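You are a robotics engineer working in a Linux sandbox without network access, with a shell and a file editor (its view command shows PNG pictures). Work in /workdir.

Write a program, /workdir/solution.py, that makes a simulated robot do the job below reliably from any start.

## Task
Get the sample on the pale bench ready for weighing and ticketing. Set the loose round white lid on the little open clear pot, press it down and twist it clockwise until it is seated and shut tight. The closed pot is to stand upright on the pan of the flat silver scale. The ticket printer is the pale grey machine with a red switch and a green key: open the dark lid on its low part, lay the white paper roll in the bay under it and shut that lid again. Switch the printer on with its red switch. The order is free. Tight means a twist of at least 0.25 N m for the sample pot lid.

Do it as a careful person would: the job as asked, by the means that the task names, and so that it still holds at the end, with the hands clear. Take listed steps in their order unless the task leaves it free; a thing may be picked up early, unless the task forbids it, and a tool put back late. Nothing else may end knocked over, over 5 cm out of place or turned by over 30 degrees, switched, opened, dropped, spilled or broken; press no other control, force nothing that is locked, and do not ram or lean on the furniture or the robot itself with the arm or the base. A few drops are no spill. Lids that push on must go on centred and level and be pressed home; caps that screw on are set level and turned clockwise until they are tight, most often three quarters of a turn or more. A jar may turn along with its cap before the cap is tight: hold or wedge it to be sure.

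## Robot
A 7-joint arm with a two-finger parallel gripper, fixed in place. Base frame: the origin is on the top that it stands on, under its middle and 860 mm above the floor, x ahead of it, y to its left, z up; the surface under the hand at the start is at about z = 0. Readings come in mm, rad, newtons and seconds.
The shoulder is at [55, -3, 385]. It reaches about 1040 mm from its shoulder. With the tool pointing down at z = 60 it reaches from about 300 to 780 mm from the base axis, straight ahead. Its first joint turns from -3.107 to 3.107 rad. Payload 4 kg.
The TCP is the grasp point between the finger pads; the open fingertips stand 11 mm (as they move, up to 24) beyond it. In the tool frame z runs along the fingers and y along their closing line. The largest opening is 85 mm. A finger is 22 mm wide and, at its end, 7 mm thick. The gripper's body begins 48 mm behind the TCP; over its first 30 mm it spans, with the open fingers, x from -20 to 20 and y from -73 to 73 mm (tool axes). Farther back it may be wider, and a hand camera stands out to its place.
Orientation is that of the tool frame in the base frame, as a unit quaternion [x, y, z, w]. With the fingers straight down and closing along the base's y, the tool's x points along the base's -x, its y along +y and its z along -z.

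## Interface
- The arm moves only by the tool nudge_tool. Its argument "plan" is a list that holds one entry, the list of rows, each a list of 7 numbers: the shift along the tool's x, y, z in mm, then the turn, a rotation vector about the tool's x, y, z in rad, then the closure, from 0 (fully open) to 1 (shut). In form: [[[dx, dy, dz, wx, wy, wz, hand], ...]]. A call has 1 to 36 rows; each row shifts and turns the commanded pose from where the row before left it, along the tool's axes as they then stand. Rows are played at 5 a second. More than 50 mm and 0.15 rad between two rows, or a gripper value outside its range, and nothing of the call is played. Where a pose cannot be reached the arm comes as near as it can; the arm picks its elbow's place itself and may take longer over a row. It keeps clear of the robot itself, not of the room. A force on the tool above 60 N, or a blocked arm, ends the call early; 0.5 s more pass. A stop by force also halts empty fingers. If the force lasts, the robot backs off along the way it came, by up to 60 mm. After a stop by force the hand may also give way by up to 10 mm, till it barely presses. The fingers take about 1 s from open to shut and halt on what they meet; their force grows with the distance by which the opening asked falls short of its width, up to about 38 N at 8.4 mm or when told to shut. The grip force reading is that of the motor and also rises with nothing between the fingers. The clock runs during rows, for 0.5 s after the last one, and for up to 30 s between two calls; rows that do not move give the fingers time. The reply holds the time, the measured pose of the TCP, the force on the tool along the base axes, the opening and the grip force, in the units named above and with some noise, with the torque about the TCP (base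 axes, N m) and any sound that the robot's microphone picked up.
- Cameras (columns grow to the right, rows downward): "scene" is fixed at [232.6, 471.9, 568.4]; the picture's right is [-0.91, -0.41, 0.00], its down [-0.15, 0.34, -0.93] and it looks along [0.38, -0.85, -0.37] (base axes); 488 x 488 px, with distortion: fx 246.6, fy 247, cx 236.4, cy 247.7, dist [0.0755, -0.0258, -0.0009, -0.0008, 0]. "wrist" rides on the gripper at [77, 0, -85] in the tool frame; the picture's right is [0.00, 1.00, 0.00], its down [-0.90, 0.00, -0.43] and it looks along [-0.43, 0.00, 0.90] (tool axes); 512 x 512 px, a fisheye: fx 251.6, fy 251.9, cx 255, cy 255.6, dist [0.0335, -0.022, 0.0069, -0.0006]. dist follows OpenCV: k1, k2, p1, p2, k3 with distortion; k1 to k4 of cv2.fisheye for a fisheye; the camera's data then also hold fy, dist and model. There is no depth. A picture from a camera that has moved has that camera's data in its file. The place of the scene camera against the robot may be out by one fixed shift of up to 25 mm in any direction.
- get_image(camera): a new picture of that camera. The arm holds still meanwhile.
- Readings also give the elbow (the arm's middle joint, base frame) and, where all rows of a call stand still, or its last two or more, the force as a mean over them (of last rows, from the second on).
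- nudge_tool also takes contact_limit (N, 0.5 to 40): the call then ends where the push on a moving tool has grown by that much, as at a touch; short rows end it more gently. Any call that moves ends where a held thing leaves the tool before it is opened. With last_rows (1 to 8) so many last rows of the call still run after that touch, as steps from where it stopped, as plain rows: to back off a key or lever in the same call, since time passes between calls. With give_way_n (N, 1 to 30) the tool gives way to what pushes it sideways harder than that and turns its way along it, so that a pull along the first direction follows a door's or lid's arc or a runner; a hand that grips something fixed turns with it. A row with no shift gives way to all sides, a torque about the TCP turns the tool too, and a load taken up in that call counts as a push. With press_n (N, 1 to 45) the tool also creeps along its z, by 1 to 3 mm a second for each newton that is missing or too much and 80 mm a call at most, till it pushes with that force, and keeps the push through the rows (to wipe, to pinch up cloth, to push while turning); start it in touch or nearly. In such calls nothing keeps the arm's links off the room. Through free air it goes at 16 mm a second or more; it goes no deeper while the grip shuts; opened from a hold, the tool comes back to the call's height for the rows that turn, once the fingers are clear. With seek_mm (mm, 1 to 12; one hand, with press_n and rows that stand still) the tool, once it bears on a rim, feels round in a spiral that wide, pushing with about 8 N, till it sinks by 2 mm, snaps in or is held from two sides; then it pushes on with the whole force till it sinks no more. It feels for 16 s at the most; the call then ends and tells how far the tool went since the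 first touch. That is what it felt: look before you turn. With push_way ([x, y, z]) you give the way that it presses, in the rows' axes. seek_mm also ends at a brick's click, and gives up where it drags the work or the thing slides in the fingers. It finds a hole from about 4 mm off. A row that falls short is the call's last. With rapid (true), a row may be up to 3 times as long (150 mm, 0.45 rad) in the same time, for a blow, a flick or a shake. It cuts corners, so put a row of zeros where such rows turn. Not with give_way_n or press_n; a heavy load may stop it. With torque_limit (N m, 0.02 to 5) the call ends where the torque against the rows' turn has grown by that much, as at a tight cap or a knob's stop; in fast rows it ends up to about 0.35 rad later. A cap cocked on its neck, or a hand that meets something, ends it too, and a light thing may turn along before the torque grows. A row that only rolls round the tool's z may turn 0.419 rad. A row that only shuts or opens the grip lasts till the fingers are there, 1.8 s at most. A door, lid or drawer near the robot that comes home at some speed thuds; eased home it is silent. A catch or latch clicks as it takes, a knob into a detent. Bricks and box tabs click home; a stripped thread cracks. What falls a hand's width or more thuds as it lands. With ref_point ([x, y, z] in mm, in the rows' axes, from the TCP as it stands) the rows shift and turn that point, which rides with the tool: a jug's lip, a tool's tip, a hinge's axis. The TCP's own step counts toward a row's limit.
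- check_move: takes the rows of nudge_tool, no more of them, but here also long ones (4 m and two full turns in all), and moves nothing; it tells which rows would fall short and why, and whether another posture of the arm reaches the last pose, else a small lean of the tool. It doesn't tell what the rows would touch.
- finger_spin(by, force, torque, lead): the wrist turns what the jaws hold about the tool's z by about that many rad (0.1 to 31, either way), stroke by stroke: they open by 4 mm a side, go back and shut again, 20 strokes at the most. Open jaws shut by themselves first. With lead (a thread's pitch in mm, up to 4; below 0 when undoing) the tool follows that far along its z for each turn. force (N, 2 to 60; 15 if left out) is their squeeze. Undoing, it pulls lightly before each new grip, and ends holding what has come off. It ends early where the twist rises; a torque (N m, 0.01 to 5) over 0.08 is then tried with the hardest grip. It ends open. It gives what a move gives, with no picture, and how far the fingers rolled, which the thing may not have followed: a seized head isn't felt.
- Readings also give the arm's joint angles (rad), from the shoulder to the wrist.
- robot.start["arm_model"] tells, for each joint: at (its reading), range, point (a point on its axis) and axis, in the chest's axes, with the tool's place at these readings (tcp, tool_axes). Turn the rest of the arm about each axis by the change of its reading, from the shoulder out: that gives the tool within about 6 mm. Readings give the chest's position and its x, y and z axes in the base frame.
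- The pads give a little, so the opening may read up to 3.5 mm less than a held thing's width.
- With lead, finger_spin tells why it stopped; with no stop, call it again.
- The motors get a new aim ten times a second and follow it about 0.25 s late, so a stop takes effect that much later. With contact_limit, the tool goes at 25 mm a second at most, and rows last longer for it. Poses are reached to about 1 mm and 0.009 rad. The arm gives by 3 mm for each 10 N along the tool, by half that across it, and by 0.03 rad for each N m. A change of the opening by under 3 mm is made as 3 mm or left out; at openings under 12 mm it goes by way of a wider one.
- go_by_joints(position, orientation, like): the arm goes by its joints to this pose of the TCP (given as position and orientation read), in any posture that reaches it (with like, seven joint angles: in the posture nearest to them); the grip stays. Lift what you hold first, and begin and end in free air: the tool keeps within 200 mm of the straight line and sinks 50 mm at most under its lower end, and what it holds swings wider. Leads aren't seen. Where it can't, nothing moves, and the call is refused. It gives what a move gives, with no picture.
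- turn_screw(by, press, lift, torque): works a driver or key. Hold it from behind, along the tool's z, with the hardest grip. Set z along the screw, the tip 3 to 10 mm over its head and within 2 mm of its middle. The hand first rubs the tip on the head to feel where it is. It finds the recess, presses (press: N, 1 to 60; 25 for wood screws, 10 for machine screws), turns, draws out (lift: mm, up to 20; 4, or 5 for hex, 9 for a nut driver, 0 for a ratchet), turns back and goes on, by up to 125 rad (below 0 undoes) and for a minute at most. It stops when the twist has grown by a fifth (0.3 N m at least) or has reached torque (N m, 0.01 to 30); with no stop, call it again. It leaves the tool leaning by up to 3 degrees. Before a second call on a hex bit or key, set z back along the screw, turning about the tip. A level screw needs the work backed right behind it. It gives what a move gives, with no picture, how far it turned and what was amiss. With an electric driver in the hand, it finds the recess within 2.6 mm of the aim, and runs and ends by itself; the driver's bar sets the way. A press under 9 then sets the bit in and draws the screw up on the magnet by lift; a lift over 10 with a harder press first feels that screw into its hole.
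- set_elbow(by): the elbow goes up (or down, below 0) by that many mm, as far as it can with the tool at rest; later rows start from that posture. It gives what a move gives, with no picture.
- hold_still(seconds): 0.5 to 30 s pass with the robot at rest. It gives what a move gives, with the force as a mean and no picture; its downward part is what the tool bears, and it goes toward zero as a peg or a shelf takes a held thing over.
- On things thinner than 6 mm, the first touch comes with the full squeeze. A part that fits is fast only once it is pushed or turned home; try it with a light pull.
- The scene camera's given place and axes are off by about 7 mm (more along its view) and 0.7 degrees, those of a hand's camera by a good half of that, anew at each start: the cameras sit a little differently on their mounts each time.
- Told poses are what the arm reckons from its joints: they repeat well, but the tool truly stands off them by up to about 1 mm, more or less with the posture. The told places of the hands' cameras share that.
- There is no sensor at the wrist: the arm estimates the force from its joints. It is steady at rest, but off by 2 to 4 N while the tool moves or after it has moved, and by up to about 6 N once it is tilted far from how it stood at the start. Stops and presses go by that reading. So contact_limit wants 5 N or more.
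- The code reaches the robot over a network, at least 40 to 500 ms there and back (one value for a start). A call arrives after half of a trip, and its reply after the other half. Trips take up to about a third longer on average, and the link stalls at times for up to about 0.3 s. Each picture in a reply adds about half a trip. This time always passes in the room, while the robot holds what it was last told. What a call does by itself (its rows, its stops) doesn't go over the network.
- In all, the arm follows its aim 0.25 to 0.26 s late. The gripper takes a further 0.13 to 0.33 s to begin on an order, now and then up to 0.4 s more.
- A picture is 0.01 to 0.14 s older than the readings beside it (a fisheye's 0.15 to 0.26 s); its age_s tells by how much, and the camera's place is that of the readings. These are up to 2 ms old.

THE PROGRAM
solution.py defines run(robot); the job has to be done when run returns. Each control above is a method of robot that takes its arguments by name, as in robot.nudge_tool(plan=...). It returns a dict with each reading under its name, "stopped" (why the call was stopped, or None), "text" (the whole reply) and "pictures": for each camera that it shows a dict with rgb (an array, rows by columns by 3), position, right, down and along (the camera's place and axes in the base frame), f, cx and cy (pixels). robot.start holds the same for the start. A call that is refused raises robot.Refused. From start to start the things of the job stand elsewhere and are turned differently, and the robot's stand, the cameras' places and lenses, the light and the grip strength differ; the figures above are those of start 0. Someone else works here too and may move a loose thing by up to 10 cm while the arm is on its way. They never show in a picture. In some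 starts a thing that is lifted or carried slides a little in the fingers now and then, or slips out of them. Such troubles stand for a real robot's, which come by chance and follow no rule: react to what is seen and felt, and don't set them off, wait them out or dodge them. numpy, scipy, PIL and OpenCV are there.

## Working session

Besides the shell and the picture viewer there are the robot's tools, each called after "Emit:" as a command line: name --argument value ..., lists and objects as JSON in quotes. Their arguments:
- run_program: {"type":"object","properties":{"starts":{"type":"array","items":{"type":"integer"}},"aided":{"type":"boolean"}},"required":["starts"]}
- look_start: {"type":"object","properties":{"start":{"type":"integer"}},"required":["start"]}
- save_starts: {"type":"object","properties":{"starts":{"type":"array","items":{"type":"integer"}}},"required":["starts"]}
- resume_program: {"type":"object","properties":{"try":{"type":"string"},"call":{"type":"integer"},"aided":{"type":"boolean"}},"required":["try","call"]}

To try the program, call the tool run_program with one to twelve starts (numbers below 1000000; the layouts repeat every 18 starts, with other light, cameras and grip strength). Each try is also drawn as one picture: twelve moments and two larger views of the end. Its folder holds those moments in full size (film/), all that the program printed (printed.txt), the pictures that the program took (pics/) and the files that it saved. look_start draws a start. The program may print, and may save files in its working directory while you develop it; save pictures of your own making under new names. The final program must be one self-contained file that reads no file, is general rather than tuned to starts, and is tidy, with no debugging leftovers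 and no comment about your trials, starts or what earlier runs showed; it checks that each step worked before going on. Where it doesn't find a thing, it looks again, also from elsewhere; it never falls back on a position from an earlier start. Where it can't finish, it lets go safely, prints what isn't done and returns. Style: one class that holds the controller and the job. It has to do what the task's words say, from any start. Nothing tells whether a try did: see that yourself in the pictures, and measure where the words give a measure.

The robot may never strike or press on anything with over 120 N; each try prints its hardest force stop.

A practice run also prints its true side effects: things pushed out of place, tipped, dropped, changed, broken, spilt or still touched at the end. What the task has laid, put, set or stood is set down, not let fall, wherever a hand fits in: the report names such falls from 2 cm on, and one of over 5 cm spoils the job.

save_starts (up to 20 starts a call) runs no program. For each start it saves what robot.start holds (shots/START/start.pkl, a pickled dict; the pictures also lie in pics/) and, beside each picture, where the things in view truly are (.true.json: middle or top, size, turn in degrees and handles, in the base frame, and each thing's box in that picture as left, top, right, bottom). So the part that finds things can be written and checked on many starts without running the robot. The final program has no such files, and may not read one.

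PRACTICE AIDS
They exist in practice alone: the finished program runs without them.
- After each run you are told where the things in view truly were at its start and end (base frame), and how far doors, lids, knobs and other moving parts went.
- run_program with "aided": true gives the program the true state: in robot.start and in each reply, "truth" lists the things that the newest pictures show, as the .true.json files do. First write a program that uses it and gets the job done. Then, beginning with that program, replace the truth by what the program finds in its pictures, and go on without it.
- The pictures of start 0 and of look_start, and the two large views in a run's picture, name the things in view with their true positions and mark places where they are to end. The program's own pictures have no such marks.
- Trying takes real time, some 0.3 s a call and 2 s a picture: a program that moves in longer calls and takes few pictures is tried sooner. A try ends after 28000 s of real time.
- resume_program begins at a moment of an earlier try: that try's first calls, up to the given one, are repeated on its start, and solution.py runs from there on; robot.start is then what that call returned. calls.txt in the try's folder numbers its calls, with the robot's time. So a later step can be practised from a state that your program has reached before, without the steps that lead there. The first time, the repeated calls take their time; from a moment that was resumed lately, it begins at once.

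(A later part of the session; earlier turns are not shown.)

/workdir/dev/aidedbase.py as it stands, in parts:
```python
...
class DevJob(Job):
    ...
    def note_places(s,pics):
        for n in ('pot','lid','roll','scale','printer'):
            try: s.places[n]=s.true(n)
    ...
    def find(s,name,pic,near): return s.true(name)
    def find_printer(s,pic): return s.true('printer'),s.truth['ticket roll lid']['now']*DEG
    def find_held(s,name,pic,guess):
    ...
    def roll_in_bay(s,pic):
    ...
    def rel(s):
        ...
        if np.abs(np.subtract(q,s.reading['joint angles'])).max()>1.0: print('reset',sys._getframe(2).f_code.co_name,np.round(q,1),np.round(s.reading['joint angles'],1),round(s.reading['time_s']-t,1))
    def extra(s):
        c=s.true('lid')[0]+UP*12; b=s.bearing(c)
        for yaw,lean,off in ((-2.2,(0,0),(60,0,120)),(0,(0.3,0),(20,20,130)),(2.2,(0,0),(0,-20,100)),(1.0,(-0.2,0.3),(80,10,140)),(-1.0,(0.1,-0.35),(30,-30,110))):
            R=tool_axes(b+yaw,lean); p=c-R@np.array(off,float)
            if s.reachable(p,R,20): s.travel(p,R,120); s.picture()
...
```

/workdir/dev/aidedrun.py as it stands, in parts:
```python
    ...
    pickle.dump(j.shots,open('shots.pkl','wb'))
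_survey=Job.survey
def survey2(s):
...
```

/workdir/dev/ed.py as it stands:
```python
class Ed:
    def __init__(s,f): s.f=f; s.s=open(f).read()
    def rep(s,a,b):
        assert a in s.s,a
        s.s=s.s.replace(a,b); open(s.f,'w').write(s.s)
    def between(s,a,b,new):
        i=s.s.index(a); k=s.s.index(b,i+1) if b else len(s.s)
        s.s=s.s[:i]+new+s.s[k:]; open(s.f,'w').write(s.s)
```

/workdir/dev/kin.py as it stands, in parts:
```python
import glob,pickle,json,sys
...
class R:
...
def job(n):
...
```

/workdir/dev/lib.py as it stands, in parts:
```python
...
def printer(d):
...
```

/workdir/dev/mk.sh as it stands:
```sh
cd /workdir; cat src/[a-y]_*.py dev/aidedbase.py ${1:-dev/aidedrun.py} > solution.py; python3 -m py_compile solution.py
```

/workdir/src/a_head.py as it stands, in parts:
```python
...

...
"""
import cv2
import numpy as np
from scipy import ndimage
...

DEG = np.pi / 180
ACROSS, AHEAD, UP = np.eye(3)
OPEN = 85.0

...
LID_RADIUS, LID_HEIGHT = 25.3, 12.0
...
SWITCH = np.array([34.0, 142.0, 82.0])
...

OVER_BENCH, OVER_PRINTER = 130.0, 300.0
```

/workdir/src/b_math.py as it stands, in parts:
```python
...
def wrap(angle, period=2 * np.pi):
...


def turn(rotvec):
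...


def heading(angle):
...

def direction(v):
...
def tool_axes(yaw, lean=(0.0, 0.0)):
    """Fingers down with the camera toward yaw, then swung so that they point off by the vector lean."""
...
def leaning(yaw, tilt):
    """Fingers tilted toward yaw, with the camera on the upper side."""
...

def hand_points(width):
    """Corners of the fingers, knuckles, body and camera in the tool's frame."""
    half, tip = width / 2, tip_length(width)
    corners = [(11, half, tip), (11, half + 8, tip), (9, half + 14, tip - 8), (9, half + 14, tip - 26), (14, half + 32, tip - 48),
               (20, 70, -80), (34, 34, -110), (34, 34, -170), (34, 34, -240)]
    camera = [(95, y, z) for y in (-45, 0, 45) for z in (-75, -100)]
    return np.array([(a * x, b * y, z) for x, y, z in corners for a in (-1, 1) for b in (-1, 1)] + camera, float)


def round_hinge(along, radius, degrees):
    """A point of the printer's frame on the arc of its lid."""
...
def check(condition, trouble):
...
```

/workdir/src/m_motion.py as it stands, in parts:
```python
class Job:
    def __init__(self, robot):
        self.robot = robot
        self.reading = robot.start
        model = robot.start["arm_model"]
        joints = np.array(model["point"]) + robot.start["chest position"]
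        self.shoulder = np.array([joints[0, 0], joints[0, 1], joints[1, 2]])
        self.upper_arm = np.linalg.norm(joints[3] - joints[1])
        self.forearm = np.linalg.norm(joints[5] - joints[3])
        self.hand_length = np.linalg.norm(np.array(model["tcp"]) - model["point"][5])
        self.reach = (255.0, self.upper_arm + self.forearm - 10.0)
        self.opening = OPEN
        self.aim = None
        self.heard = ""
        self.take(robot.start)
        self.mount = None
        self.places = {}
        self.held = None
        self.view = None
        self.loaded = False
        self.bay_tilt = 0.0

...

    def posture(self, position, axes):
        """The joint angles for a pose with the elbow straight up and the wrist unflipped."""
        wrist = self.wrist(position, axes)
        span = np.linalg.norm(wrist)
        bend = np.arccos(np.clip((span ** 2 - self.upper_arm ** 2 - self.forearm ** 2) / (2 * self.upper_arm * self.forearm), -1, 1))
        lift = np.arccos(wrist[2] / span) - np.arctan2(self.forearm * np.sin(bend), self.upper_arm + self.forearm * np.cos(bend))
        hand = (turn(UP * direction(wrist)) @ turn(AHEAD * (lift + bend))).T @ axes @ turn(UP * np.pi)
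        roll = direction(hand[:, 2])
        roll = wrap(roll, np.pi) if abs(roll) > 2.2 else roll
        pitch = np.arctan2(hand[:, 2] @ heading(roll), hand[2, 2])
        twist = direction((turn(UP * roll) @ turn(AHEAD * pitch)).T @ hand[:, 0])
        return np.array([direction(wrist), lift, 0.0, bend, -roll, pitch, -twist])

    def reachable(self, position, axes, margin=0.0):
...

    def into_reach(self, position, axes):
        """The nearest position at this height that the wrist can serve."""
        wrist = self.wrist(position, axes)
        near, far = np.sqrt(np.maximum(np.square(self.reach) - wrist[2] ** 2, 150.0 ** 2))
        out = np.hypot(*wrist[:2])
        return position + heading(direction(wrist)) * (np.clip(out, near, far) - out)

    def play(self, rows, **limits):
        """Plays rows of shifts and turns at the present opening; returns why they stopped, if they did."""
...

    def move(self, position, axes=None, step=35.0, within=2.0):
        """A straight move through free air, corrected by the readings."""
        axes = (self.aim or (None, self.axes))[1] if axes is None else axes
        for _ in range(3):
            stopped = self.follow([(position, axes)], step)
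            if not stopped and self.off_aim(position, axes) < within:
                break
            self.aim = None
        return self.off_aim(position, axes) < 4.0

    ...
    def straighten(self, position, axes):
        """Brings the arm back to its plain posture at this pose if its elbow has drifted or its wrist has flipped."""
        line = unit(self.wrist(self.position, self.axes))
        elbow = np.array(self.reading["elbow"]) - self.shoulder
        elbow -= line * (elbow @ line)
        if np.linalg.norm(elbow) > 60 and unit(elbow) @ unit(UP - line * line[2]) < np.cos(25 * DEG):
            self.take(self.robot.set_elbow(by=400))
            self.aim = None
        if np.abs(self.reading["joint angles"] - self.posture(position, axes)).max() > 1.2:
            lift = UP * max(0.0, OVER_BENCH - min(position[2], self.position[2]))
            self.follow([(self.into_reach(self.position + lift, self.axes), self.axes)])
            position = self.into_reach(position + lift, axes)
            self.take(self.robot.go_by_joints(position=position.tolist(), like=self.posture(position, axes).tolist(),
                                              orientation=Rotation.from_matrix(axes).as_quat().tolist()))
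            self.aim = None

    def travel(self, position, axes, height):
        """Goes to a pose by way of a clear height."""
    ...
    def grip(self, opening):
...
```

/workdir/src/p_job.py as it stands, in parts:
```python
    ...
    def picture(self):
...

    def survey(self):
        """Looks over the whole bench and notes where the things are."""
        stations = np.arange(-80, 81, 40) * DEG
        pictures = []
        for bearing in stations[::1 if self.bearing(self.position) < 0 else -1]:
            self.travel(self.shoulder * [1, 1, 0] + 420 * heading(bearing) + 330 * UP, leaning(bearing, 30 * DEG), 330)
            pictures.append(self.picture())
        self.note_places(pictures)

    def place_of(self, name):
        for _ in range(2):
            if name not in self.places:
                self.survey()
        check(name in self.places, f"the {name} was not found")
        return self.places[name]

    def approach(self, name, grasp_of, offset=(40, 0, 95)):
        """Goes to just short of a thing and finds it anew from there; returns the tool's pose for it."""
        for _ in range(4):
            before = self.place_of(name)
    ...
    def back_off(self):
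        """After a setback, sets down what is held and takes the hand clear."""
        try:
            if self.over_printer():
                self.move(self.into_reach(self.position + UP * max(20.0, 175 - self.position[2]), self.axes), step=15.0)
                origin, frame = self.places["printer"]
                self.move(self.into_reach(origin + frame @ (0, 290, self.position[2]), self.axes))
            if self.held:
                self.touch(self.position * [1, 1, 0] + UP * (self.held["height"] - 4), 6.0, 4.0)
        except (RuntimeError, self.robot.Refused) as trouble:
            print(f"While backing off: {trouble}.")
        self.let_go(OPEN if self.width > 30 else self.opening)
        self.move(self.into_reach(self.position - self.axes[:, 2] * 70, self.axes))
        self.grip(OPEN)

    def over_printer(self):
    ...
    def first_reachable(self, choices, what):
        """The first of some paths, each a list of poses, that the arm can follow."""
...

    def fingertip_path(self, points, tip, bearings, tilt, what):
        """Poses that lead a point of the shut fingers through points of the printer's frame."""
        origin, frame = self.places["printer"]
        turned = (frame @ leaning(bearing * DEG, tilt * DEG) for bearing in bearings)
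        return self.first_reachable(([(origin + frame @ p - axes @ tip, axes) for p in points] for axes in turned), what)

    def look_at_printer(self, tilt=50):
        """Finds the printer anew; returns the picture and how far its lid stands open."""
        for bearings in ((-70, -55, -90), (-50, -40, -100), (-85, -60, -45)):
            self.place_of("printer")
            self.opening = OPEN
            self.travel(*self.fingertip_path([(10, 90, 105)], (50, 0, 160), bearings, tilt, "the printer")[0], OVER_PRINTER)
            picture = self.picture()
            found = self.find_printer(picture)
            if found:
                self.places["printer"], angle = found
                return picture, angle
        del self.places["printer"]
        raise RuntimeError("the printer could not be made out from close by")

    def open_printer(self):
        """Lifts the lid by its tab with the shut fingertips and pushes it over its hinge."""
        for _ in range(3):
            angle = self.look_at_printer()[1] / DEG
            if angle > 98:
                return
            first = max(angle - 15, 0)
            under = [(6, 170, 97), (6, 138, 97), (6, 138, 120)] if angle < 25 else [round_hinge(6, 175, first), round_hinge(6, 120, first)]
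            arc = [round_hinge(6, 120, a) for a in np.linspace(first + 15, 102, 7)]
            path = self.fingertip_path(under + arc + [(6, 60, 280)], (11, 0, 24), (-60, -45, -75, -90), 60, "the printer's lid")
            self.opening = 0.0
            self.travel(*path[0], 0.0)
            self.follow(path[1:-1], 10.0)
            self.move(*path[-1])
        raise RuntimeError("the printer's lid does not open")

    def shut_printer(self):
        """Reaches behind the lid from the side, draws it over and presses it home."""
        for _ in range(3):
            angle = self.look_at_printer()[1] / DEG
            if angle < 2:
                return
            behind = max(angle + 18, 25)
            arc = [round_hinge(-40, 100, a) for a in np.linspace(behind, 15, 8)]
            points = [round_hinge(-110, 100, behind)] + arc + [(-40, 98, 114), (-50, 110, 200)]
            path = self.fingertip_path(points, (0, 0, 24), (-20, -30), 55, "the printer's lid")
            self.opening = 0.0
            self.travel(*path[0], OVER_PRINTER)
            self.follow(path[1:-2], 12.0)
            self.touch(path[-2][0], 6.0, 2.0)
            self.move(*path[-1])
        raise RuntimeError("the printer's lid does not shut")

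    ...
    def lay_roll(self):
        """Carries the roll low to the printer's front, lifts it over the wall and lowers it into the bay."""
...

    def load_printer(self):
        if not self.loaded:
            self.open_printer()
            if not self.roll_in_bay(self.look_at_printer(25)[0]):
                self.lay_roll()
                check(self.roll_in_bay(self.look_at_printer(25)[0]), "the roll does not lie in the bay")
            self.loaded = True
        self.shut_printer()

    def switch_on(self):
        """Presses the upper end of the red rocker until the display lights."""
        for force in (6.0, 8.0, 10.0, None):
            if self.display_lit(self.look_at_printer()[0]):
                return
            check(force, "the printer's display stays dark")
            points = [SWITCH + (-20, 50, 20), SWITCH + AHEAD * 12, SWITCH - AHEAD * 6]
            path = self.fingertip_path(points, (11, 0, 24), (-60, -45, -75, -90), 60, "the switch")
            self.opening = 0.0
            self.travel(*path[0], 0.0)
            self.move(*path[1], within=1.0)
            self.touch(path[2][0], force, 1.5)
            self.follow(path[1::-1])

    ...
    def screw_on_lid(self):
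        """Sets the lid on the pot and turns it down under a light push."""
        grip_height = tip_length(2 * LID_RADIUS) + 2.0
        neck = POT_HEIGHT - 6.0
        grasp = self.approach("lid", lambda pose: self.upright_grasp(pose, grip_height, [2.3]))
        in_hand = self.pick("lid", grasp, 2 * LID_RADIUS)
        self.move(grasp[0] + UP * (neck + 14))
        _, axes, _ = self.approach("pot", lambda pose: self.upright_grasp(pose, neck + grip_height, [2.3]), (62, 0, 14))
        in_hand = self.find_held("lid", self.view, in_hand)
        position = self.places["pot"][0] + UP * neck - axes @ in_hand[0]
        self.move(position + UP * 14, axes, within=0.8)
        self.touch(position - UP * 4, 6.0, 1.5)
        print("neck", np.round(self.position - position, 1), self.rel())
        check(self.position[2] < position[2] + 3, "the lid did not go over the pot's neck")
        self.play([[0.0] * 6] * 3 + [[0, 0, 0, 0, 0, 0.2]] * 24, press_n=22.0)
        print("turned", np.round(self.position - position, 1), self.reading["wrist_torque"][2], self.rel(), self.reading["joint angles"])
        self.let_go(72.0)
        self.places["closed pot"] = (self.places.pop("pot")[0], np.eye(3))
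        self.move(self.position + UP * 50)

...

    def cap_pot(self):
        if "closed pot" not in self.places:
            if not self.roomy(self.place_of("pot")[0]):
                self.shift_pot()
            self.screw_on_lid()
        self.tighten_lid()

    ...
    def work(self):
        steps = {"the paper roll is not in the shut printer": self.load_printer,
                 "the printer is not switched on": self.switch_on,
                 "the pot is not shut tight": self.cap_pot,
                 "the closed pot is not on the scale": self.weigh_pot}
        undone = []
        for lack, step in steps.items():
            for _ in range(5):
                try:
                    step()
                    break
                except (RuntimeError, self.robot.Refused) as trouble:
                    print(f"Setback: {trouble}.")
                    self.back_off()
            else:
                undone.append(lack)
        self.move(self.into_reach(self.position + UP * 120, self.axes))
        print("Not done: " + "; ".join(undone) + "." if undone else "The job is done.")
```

View /workdir/dev/s.png

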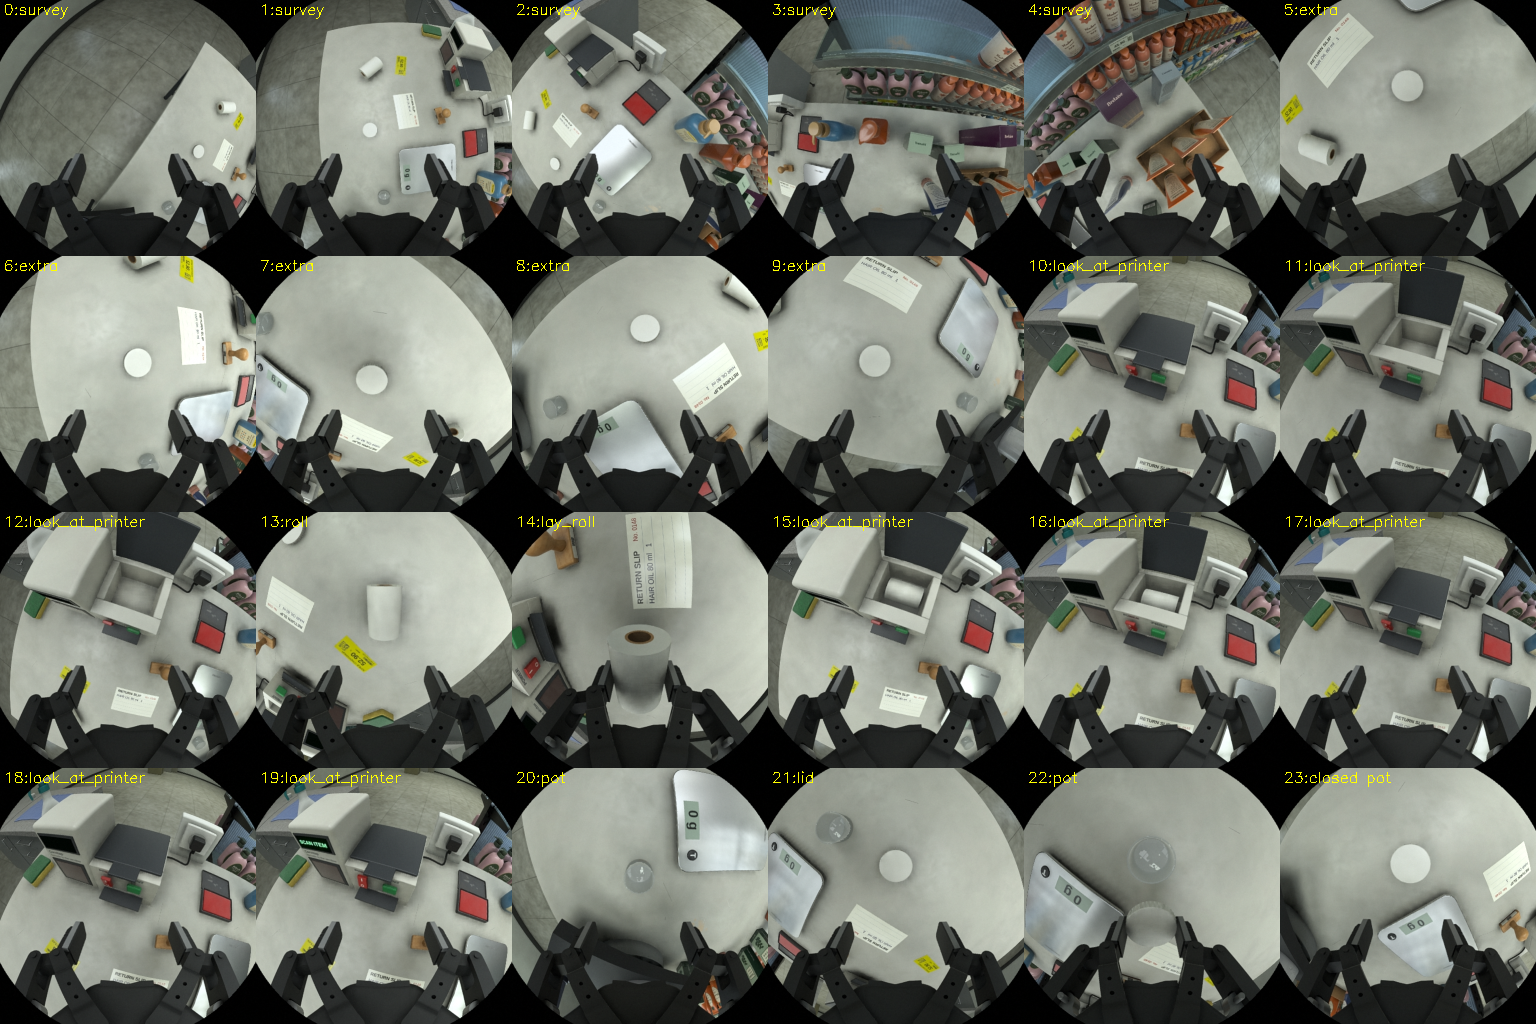

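```bash
cd /workdir; cat > dev/t.py <<'EOF'
from ed import Ed
m=Ed('src/m_motion.py')
m.rep('''            lift = UP * max(0.0, OVER_BENCH - min(position[2], self.position[2]))
''','''            lift = UP * max(0.0, (OVER_BENCH if self.held else OVER_PRINTER + 50) - min(position[2], self.position[2]))
''')
p=Ed('src/p_job.py')
p.between('    def survey(self):','    def place_of','''    def survey(self):
        """Sweeps the camera over the whole bench, the other way round each time, and notes where the things are."""
        side = self.sweep = -self.sweep
        views = []
        for bearing in side * np.arange(-105, 71, 35) * DEG:
            self.travel(self.shoulder * [1, 1, 0] + 470 * heading(bearing) + 340 * UP, leaning(bearing + side * np.pi / 2, 25 * DEG), 340)
            views.append(self.picture())
        self.note_places(views)

    def calibrate(self):
        """Looks at the lid from several sides and works out how the camera really sits on its mount."""
        top = self.place_of("lid")[0] + UP * LID_HEIGHT
        for twist, lean, offset in ((2.2, (0.0, 0.0), (50, 0, 110)), (1.0, (-0.2, 0.3), (90, 30, 220)), (0.0, (0.3, 0.0), (20, 20, 130)),
                                    (-1.0, (0.1, -0.35), (30, -30, 110)), (-2.2, (0.0, 0.0), (50, 0, 60))):
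            axes = turn(UP * self.bearing(top)) @ tool_axes(twist, lean)
            self.travel(self.into_reach(top - axes @ offset, axes), axes, OVER_BENCH)
            self.picture()

''')
p.rep('''        self.move(self.into_reach(self.position - self.axes[:, 2] * 70, self.axes))
        self.grip(OPEN)
''','''        if self.position[2] < OVER_BENCH:
            self.move(self.into_reach(self.position - self.axes[:, 2] * 70, self.axes))
        self.grip(OPEN)
''')
p.between('    def fingertip_path','            picture = self.picture()','''    def fingertip_path(self, points, tip, postures, what):
        """Poses that lead a point of the hand through points of the printer's frame, at the first bearing and tilt that serves."""
        origin, frame = self.places["printer"]
        turned = (frame @ leaning(bearing * DEG, tilt * DEG) for bearing, tilt in postures)
        return self.first_reachable(([(origin + frame @ p - axes @ tip, axes) for p in points] for axes in turned), what)

    def look_at_printer(self, tilt=45):
        """Finds the printer anew; returns the picture and how far its lid stands open."""
        for bearing, distance in ((-70, 160), (-45, 200), (-90, 230)):
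            self.place_of("printer")
            self.opening = OPEN
            postures = sorted(product(range(-130, -19, 5), range(15, 56, 5)), key=lambda p: abs(p[0] - bearing) + 2 * abs(p[1] - tilt))
            self.travel(*self.fingertip_path([(10, 90, 105)], (50, 0, distance), postures, "the printer")[0], OVER_PRINTER)
''')
p.rep('''(11, 0, 24), (-60, -45, -75, -90), 60, "the printer's lid")''','''(11, 0, 24), FROM_FRONT, "the printer's lid")''')
p.rep('''(11, 0, 24), (-60, -45, -75, -90), 60, "the switch")''','''(11, 0, 24), FROM_FRONT, "the switch")''')
p.rep('''(0, 0, 24), (-20, -30), 55, "the printer's lid")''','''(0, 0, 24), FROM_SIDE, "the printer's lid")''')
p.between('''        for _ in range(3):
            stopped = self.play([[0.0] * 6] * 5''','    def cap_pot','''        self.play([[0.0] * 6] * 5 + [[0, 0, 0, 0, 0, 0.05]] * 14, press_n=45.0)
        print("tight", np.round(self.position - position, 1), self.reading["force"][2], self.rel())
        stopped = self.play([[0.0] * 6] * 2 + [[0, 0, 0, 0, 0, 0.04]] * 12, press_n=45.0, torque_limit=0.27)
        print("tight", np.round(self.position - position, 1), self.reading["force"][2], self.rel(), (stopped or "")[11:30])
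        self.places["closed pot"] = (self.position * [1, 1, 0], np.eye(3))
        self.move(self.position + UP * 40)

''')
p.rep('''        self.places["closed pot"] = (self.places.pop("pot")[0], np.eye(3))
''','''        self.places["closed pot"] = (self.position * [1, 1, 0], self.places.pop("pot")[1])
''')
p.rep(''', self.reading["wrist_torque"][2], self.rel(), self.reading["joint angles"])''',', self.rel())')
p.rep('''        steps = {"the paper''','''        steps = {"": self.calibrate, "the paper''')
m.rep("        self.mount = None\n","        self.mount = np.zeros(6)\n        self.sweep = 1 if self.bearing(self.position) > 0 else -1\n")
h=Ed('src/a_head.py')
h.rep('import cv2\n','from itertools import product\n\nimport cv2\n')
h.rep('OVER_BENCH, OVER_PRINTER = 130.0, 300.0\n','''OVER_BENCH, OVER_PRINTER = 130.0, 300.0
FROM_FRONT = [(bearing, tilt) for tilt in (60, 52, 68) for bearing in (-60, -45, -75, -90, -105, -120)]
FROM_SIDE = [(bearing, tilt) for tilt in (55, 47, 63) for bearing in (-20, -30, -10)]
''')
a=Ed('dev/aidedrun.py'); a.between('_survey=',None,'')
EOF
PYTHONPATH=dev python3 dev/t.py; sh dev/mk.sh; cat > dev/t2.py <<'EOF'
exec(open('dev/kin.py').read())
class D(Job): pass
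for n in range(18):
    j=job(n); o,F=j.places['printer']; out=[]
    def fp(points,tip,post,what):
        for k,p in enumerate(post):
            try:
                path=Job.fingertip_path(j,points,tip,[p],what); q=np.array([j.posture(*x) for x in path]); out.append('%s %s tw%.1f..%.1f p%.1f'%(what,p,q[:,6].min(),q[:,6].max(),q[0,5])); return
            except RuntimeError: pass
        out.append(what+' NONE')
    for tilt in (45,25): fp([(10,90,105)],(50,0,160),sorted(product(range(-130, -19, 5), range(15, 56, 5)), key=lambda p: abs(p[0] +70) + 2 * abs(p[1] - tilt)),'L')
    fp([(6, 170, 97), (6, 138, 97), (6, 138, 120)]+[round_hinge(6, 120, a) for a in np.linspace(15, 102, 7)]+[(6,60,280)],(11,0,24),FROM_FRONT,'O')
    fp([round_hinge(-110, 100, 123)]+[round_hinge(-40, 100, a) for a in np.linspace(123, 15, 8)]+ [(-40, 98, 114), (-50, 110, 200)],(0,0,24),FROM_SIDE,'S')
    fp([SWITCH + (-20, 50, 20), SWITCH + AHEAD * 12, SWITCH - AHEAD * 6],(11,0,24),FROM_FRONT,'W')
    if n in (0,1,2,8,9,10,12,17): print(n,' | '.join(out))
for side in (1,-1):
    A=leaning(side*np.pi/2,25*DEG); p=j.shoulder*[1,1,0]+[470,0,340]; print(j.posture(p,A),j.reachable(p,A))
EOF
python3 dev/t2.py
```

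```text
0 L (-70, 45) tw-2.1..-2.1 p0.6 | L (-70, 25) tw-1.1..-1.1 p0.8 | O (-60, 60) tw-2.8..-2.3 p0.8 | S (-20, 55) tw-0.5..2.6 p0.6 | W (-60, 60) tw-2.8..-2.7 p0.8
1 L (-70, 45) tw-2.0..-2.0 p0.7 | L (-70, 25) tw-1.1..-1.1 p0.9 | O (-60, 60) tw-2.6..-2.1 p0.8 | S (-20, 55) tw-0.6..2.4 p0.5 | W (-60, 60) tw-2.6..-2.5 p0.8
2 L (-70, 45) tw-2.2..-2.2 p0.7 | L (-70, 25) tw-1.2..-1.2 p0.8 | O (-60, 60) tw-2.8..-2.3 p0.9 | S (-20, 55) tw-0.5..2.5 p0.6 | W (-60, 60) tw-2.8..-2.7 p0.9
8 L (-70, 45) tw-2.3..-2.3 p0.7 | L (-70, 25) tw-1.2..-1.2 p0.7 | O (-45, 60) tw0.0..0.3 p-1.0 | S (-20, 55) tw-0.5..2.5 p0.6 | W (-45, 60) tw0.1..0.1 p-1.0
9 L (-70, 45) tw-1.8..-1.8 p0.7 | L (-70, 25) tw-0.9..-0.9 p1.0 | O (-60, 60) tw-2.5..-1.7 p0.7 | S (-20, 55) tw-0.6..2.5 p0.6 | W (-60, 60) tw-2.5..-2.4 p0.7
10 L (-70, 45) tw-2.2..-2.2 p0.8 | L (-70, 25) tw-1.3..-1.3 p0.8 | O (-60, 60) tw-2.8..-2.3 p0.9 | S (-20, 55) tw-0.5..2.5 p0.6 | W (-60, 60) tw-2.7..-2.7 p0.9
12 L (-60, 45) tw2.8..2.8 p0.9 | L (-70, 25) tw2.0..2.0 p0.6 | O NONE | S (-20, 55) tw2.2..2.7 p1.7 | W (-60, 60) tw-2.8..-2.8 p1.0
17 L (-70, 45) tw-2.1..-2.1 p0.7 | L (-70, 25) tw-1.1..-1.1 p0.9 | O (-60, 60) tw-2.7..-2.2 p0.8 | S (-20, 55) tw-0.6..2.4 p0.6 | W (-60, 60) tw-2.7..-2.6 p0.8
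[-0.27  0.5   0.    1.5  -0.44  1.29  2.  ] True
[ 0.27  0.5   0.    1.5   0.44  1.29 -2.  ] True
```

```bash
cd /workdir; cat > dev/t.py <<'EOF'
from ed import Ed
m=Ed('src/m_motion.py')
m.between('    def posture(self','    def into_reach','''    def postures(self, position, axes):
        """The joint angles for a pose with the elbow straight up and the wrist folded either way, the easier first."""
        wrist = self.wrist(position, axes)
        span = np.linalg.norm(wrist)
        bend = np.arccos(np.clip((span ** 2 - self.upper_arm ** 2 - self.forearm ** 2) / (2 * self.upper_arm * self.forearm), -1, 1))
        lift = np.arccos(wrist[2] / span) - np.arctan2(self.forearm * np.sin(bend), self.upper_arm + self.forearm * np.cos(bend))
        hand = (turn(UP * direction(wrist)) @ turn(AHEAD * (lift + bend))).T @ axes @ turn(UP * np.pi)
        roll, pitch = direction(hand[:, 2]), np.arccos(np.clip(hand[2, 2], -1, 1))
        twist = direction((turn(UP * roll) @ turn(AHEAD * pitch)).T @ hand[:, 0])
        return sorted((np.array([direction(wrist), lift, 0.0, bend, wrap(fold - roll), pitch * np.cos(fold), wrap(fold - twist)])
                       for fold in (0.0, np.pi)), key=strain)

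    def reachable(self, position, axes, margin=0.0):
        joints = self.postures(position, axes)[0]
        span = np.linalg.norm(self.wrist(position, axes))
        return self.reach[0] + margin <= span <= self.reach[1] - margin and abs(joints[5]) < 1.95 and strain(joints) < 2.7

''')
m.between('        if np.abs(self.reading["joint angles"] - self.posture(','            lift =','''        easier, other = self.postures(position, axes)
        serving = [easier, other] if strain(other) < 2.2 else [easier]
        if all(np.abs(self.reading["joint angles"] - joints).max() > 1.2 for joints in serving):
''')
m.rep('like=self.posture(position, axes).tolist()','like=self.postures(position, axes)[0].tolist()')
m.rep('''its plain posture at this pose if its elbow has drifted or its wrist has flipped."""''','''a plain posture at this pose if its elbow has drifted or its wrist is near a stop."""''')
b=Ed('src/b_math.py')
b.rep('''

def hand_points''','''
def strain(joints):
    """How far the wrist's two rolling joints are turned."""
    return max(abs(joints[4]), abs(joints[6]))


def hand_points''')
p=Ed('src/p_job.py')
p.rep('def look_at_printer(self, tilt=45)','def look_at_printer(self)')
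p.rep('((-70, 160), (-45, 200), (-90, 230))','((-65, 160), (-45, 200), (-90, 230))')
p.rep('abs(p[1] - tilt))','abs(p[1] - 40))')
p.between('    def open_printer','            first =','''    def open_printer(self):
        """Lifts the lid by its tab with the shut fingertips and pushes it over its hinge; returns a view of the open bay."""
        for _ in range(3):
            view, angle = self.look_at_printer()
            if angle > 98:
                return view
''')
p.between('    def shut_printer','            if angle < 2','''    def shut_printer(self, angle):
        """Reaches behind the lid from the side, draws it over and presses it home; returns a view of the shut printer."""
        for _ in range(3):
''')
p.rep('''            if angle < 2:
                return
''','')
p.rep('''            self.move(*path[-1])
        raise RuntimeError("the printer's lid does not shut")''','''            self.move(*path[-1])
            angle = self.look_at_printer()[1]
            if angle < 2:
                return
        raise RuntimeError("the printer's lid does not shut")''')
p.rep("; returns a view of the shut printer.",".")
p.between('    def load_printer','    def switch_on','''    def load_printer(self):
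        if not self.loaded and not self.roll_in_bay(self.open_printer()):
            self.lay_roll()
        view, angle = self.look_at_printer()
        self.loaded = self.loaded or self.roll_in_bay(view)
        check(self.loaded, "the roll does not lie in the bay")
        if angle >= 2:
            self.shut_printer(angle)

''')
p.rep("how far its lid stands open.","how many degrees its lid stands open.")
a=Ed('dev/aidedbase.py'); a.rep("s.truth['ticket roll lid']['now']*DEG","s.truth['ticket roll lid']['now']")
a.between('    def extra','    def move','')
t=Ed('dev/t2.py'); t.rep('j.posture(*x)','j.postures(*x)[0]'); t.rep('(45,25)','(40,)'); t.rep('+70','+65'); t.between('for side in',None,'')
t.rep("q[:,6].min(),q[:,6].max(),q[0,5]","strain(q[0]),max(map(strain,q)),q[0,5]")
EOF
PYTHONPATH=dev python3 dev/t.py; sh dev/mk.sh; python3 dev/t2.py
```

```text
0 L (-65, 40) tw1.9..1.9 p0.5 | O (-60, 60) tw1.0..1.2 p-0.8 | S (-20, 55) tw1.5..1.6 p-0.6 | W (-60, 60) tw1.1..1.1 p-0.8
1 L (-65, 40) tw1.8..1.8 p0.6 | O (-60, 60) tw1.2..1.4 p-0.8 | S (-20, 55) tw1.3..1.5 p-0.5 | W (-60, 60) tw1.3..1.3 p-0.8
2 L (-65, 40) tw1.9..1.9 p-0.6 | O (-60, 60) tw1.1..1.3 p-0.9 | S (-20, 55) tw1.3..1.4 p-0.6 | W (-60, 60) tw1.1..1.1 p-0.9
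8 L (-65, 40) tw1.8..1.8 p-0.5 | O (-60, 60) tw1.0..1.1 p-0.9 | S (-20, 55) tw1.4..1.4 p-0.6 | W (-60, 60) tw1.0..1.0 p-0.9
9 L (-65, 40) tw1.5..1.5 p0.6 | O (-60, 60) tw1.2..1.6 p-0.7 | S (-20, 55) tw1.7..1.7 p0.6 | W (-60, 60) tw1.2..1.3 p-0.7
10 L (-65, 40) tw2.0..2.0 p0.6 | O (-60, 60) tw1.2..1.4 p-0.9 | S (-20, 55) tw1.1..1.2 p-0.6 | W (-60, 60) tw1.3..1.3 p-0.9
12 L (-65, 40) tw1.9..1.9 p-0.8 | O (-60, 60) tw1.7..1.7 p-1.0 | S (-20, 55) tw2.2..2.4 p1.7 | W (-60, 60) tw1.7..1.7 p-1.0
17 L (-65, 40) tw1.8..1.8 p0.6 | O (-60, 60) tw1.1..1.3 p-0.8 | S (-20, 55) tw1.5..1.6 p-0.6 | W (-60, 60) tw1.1..1.1 p-0.8
```

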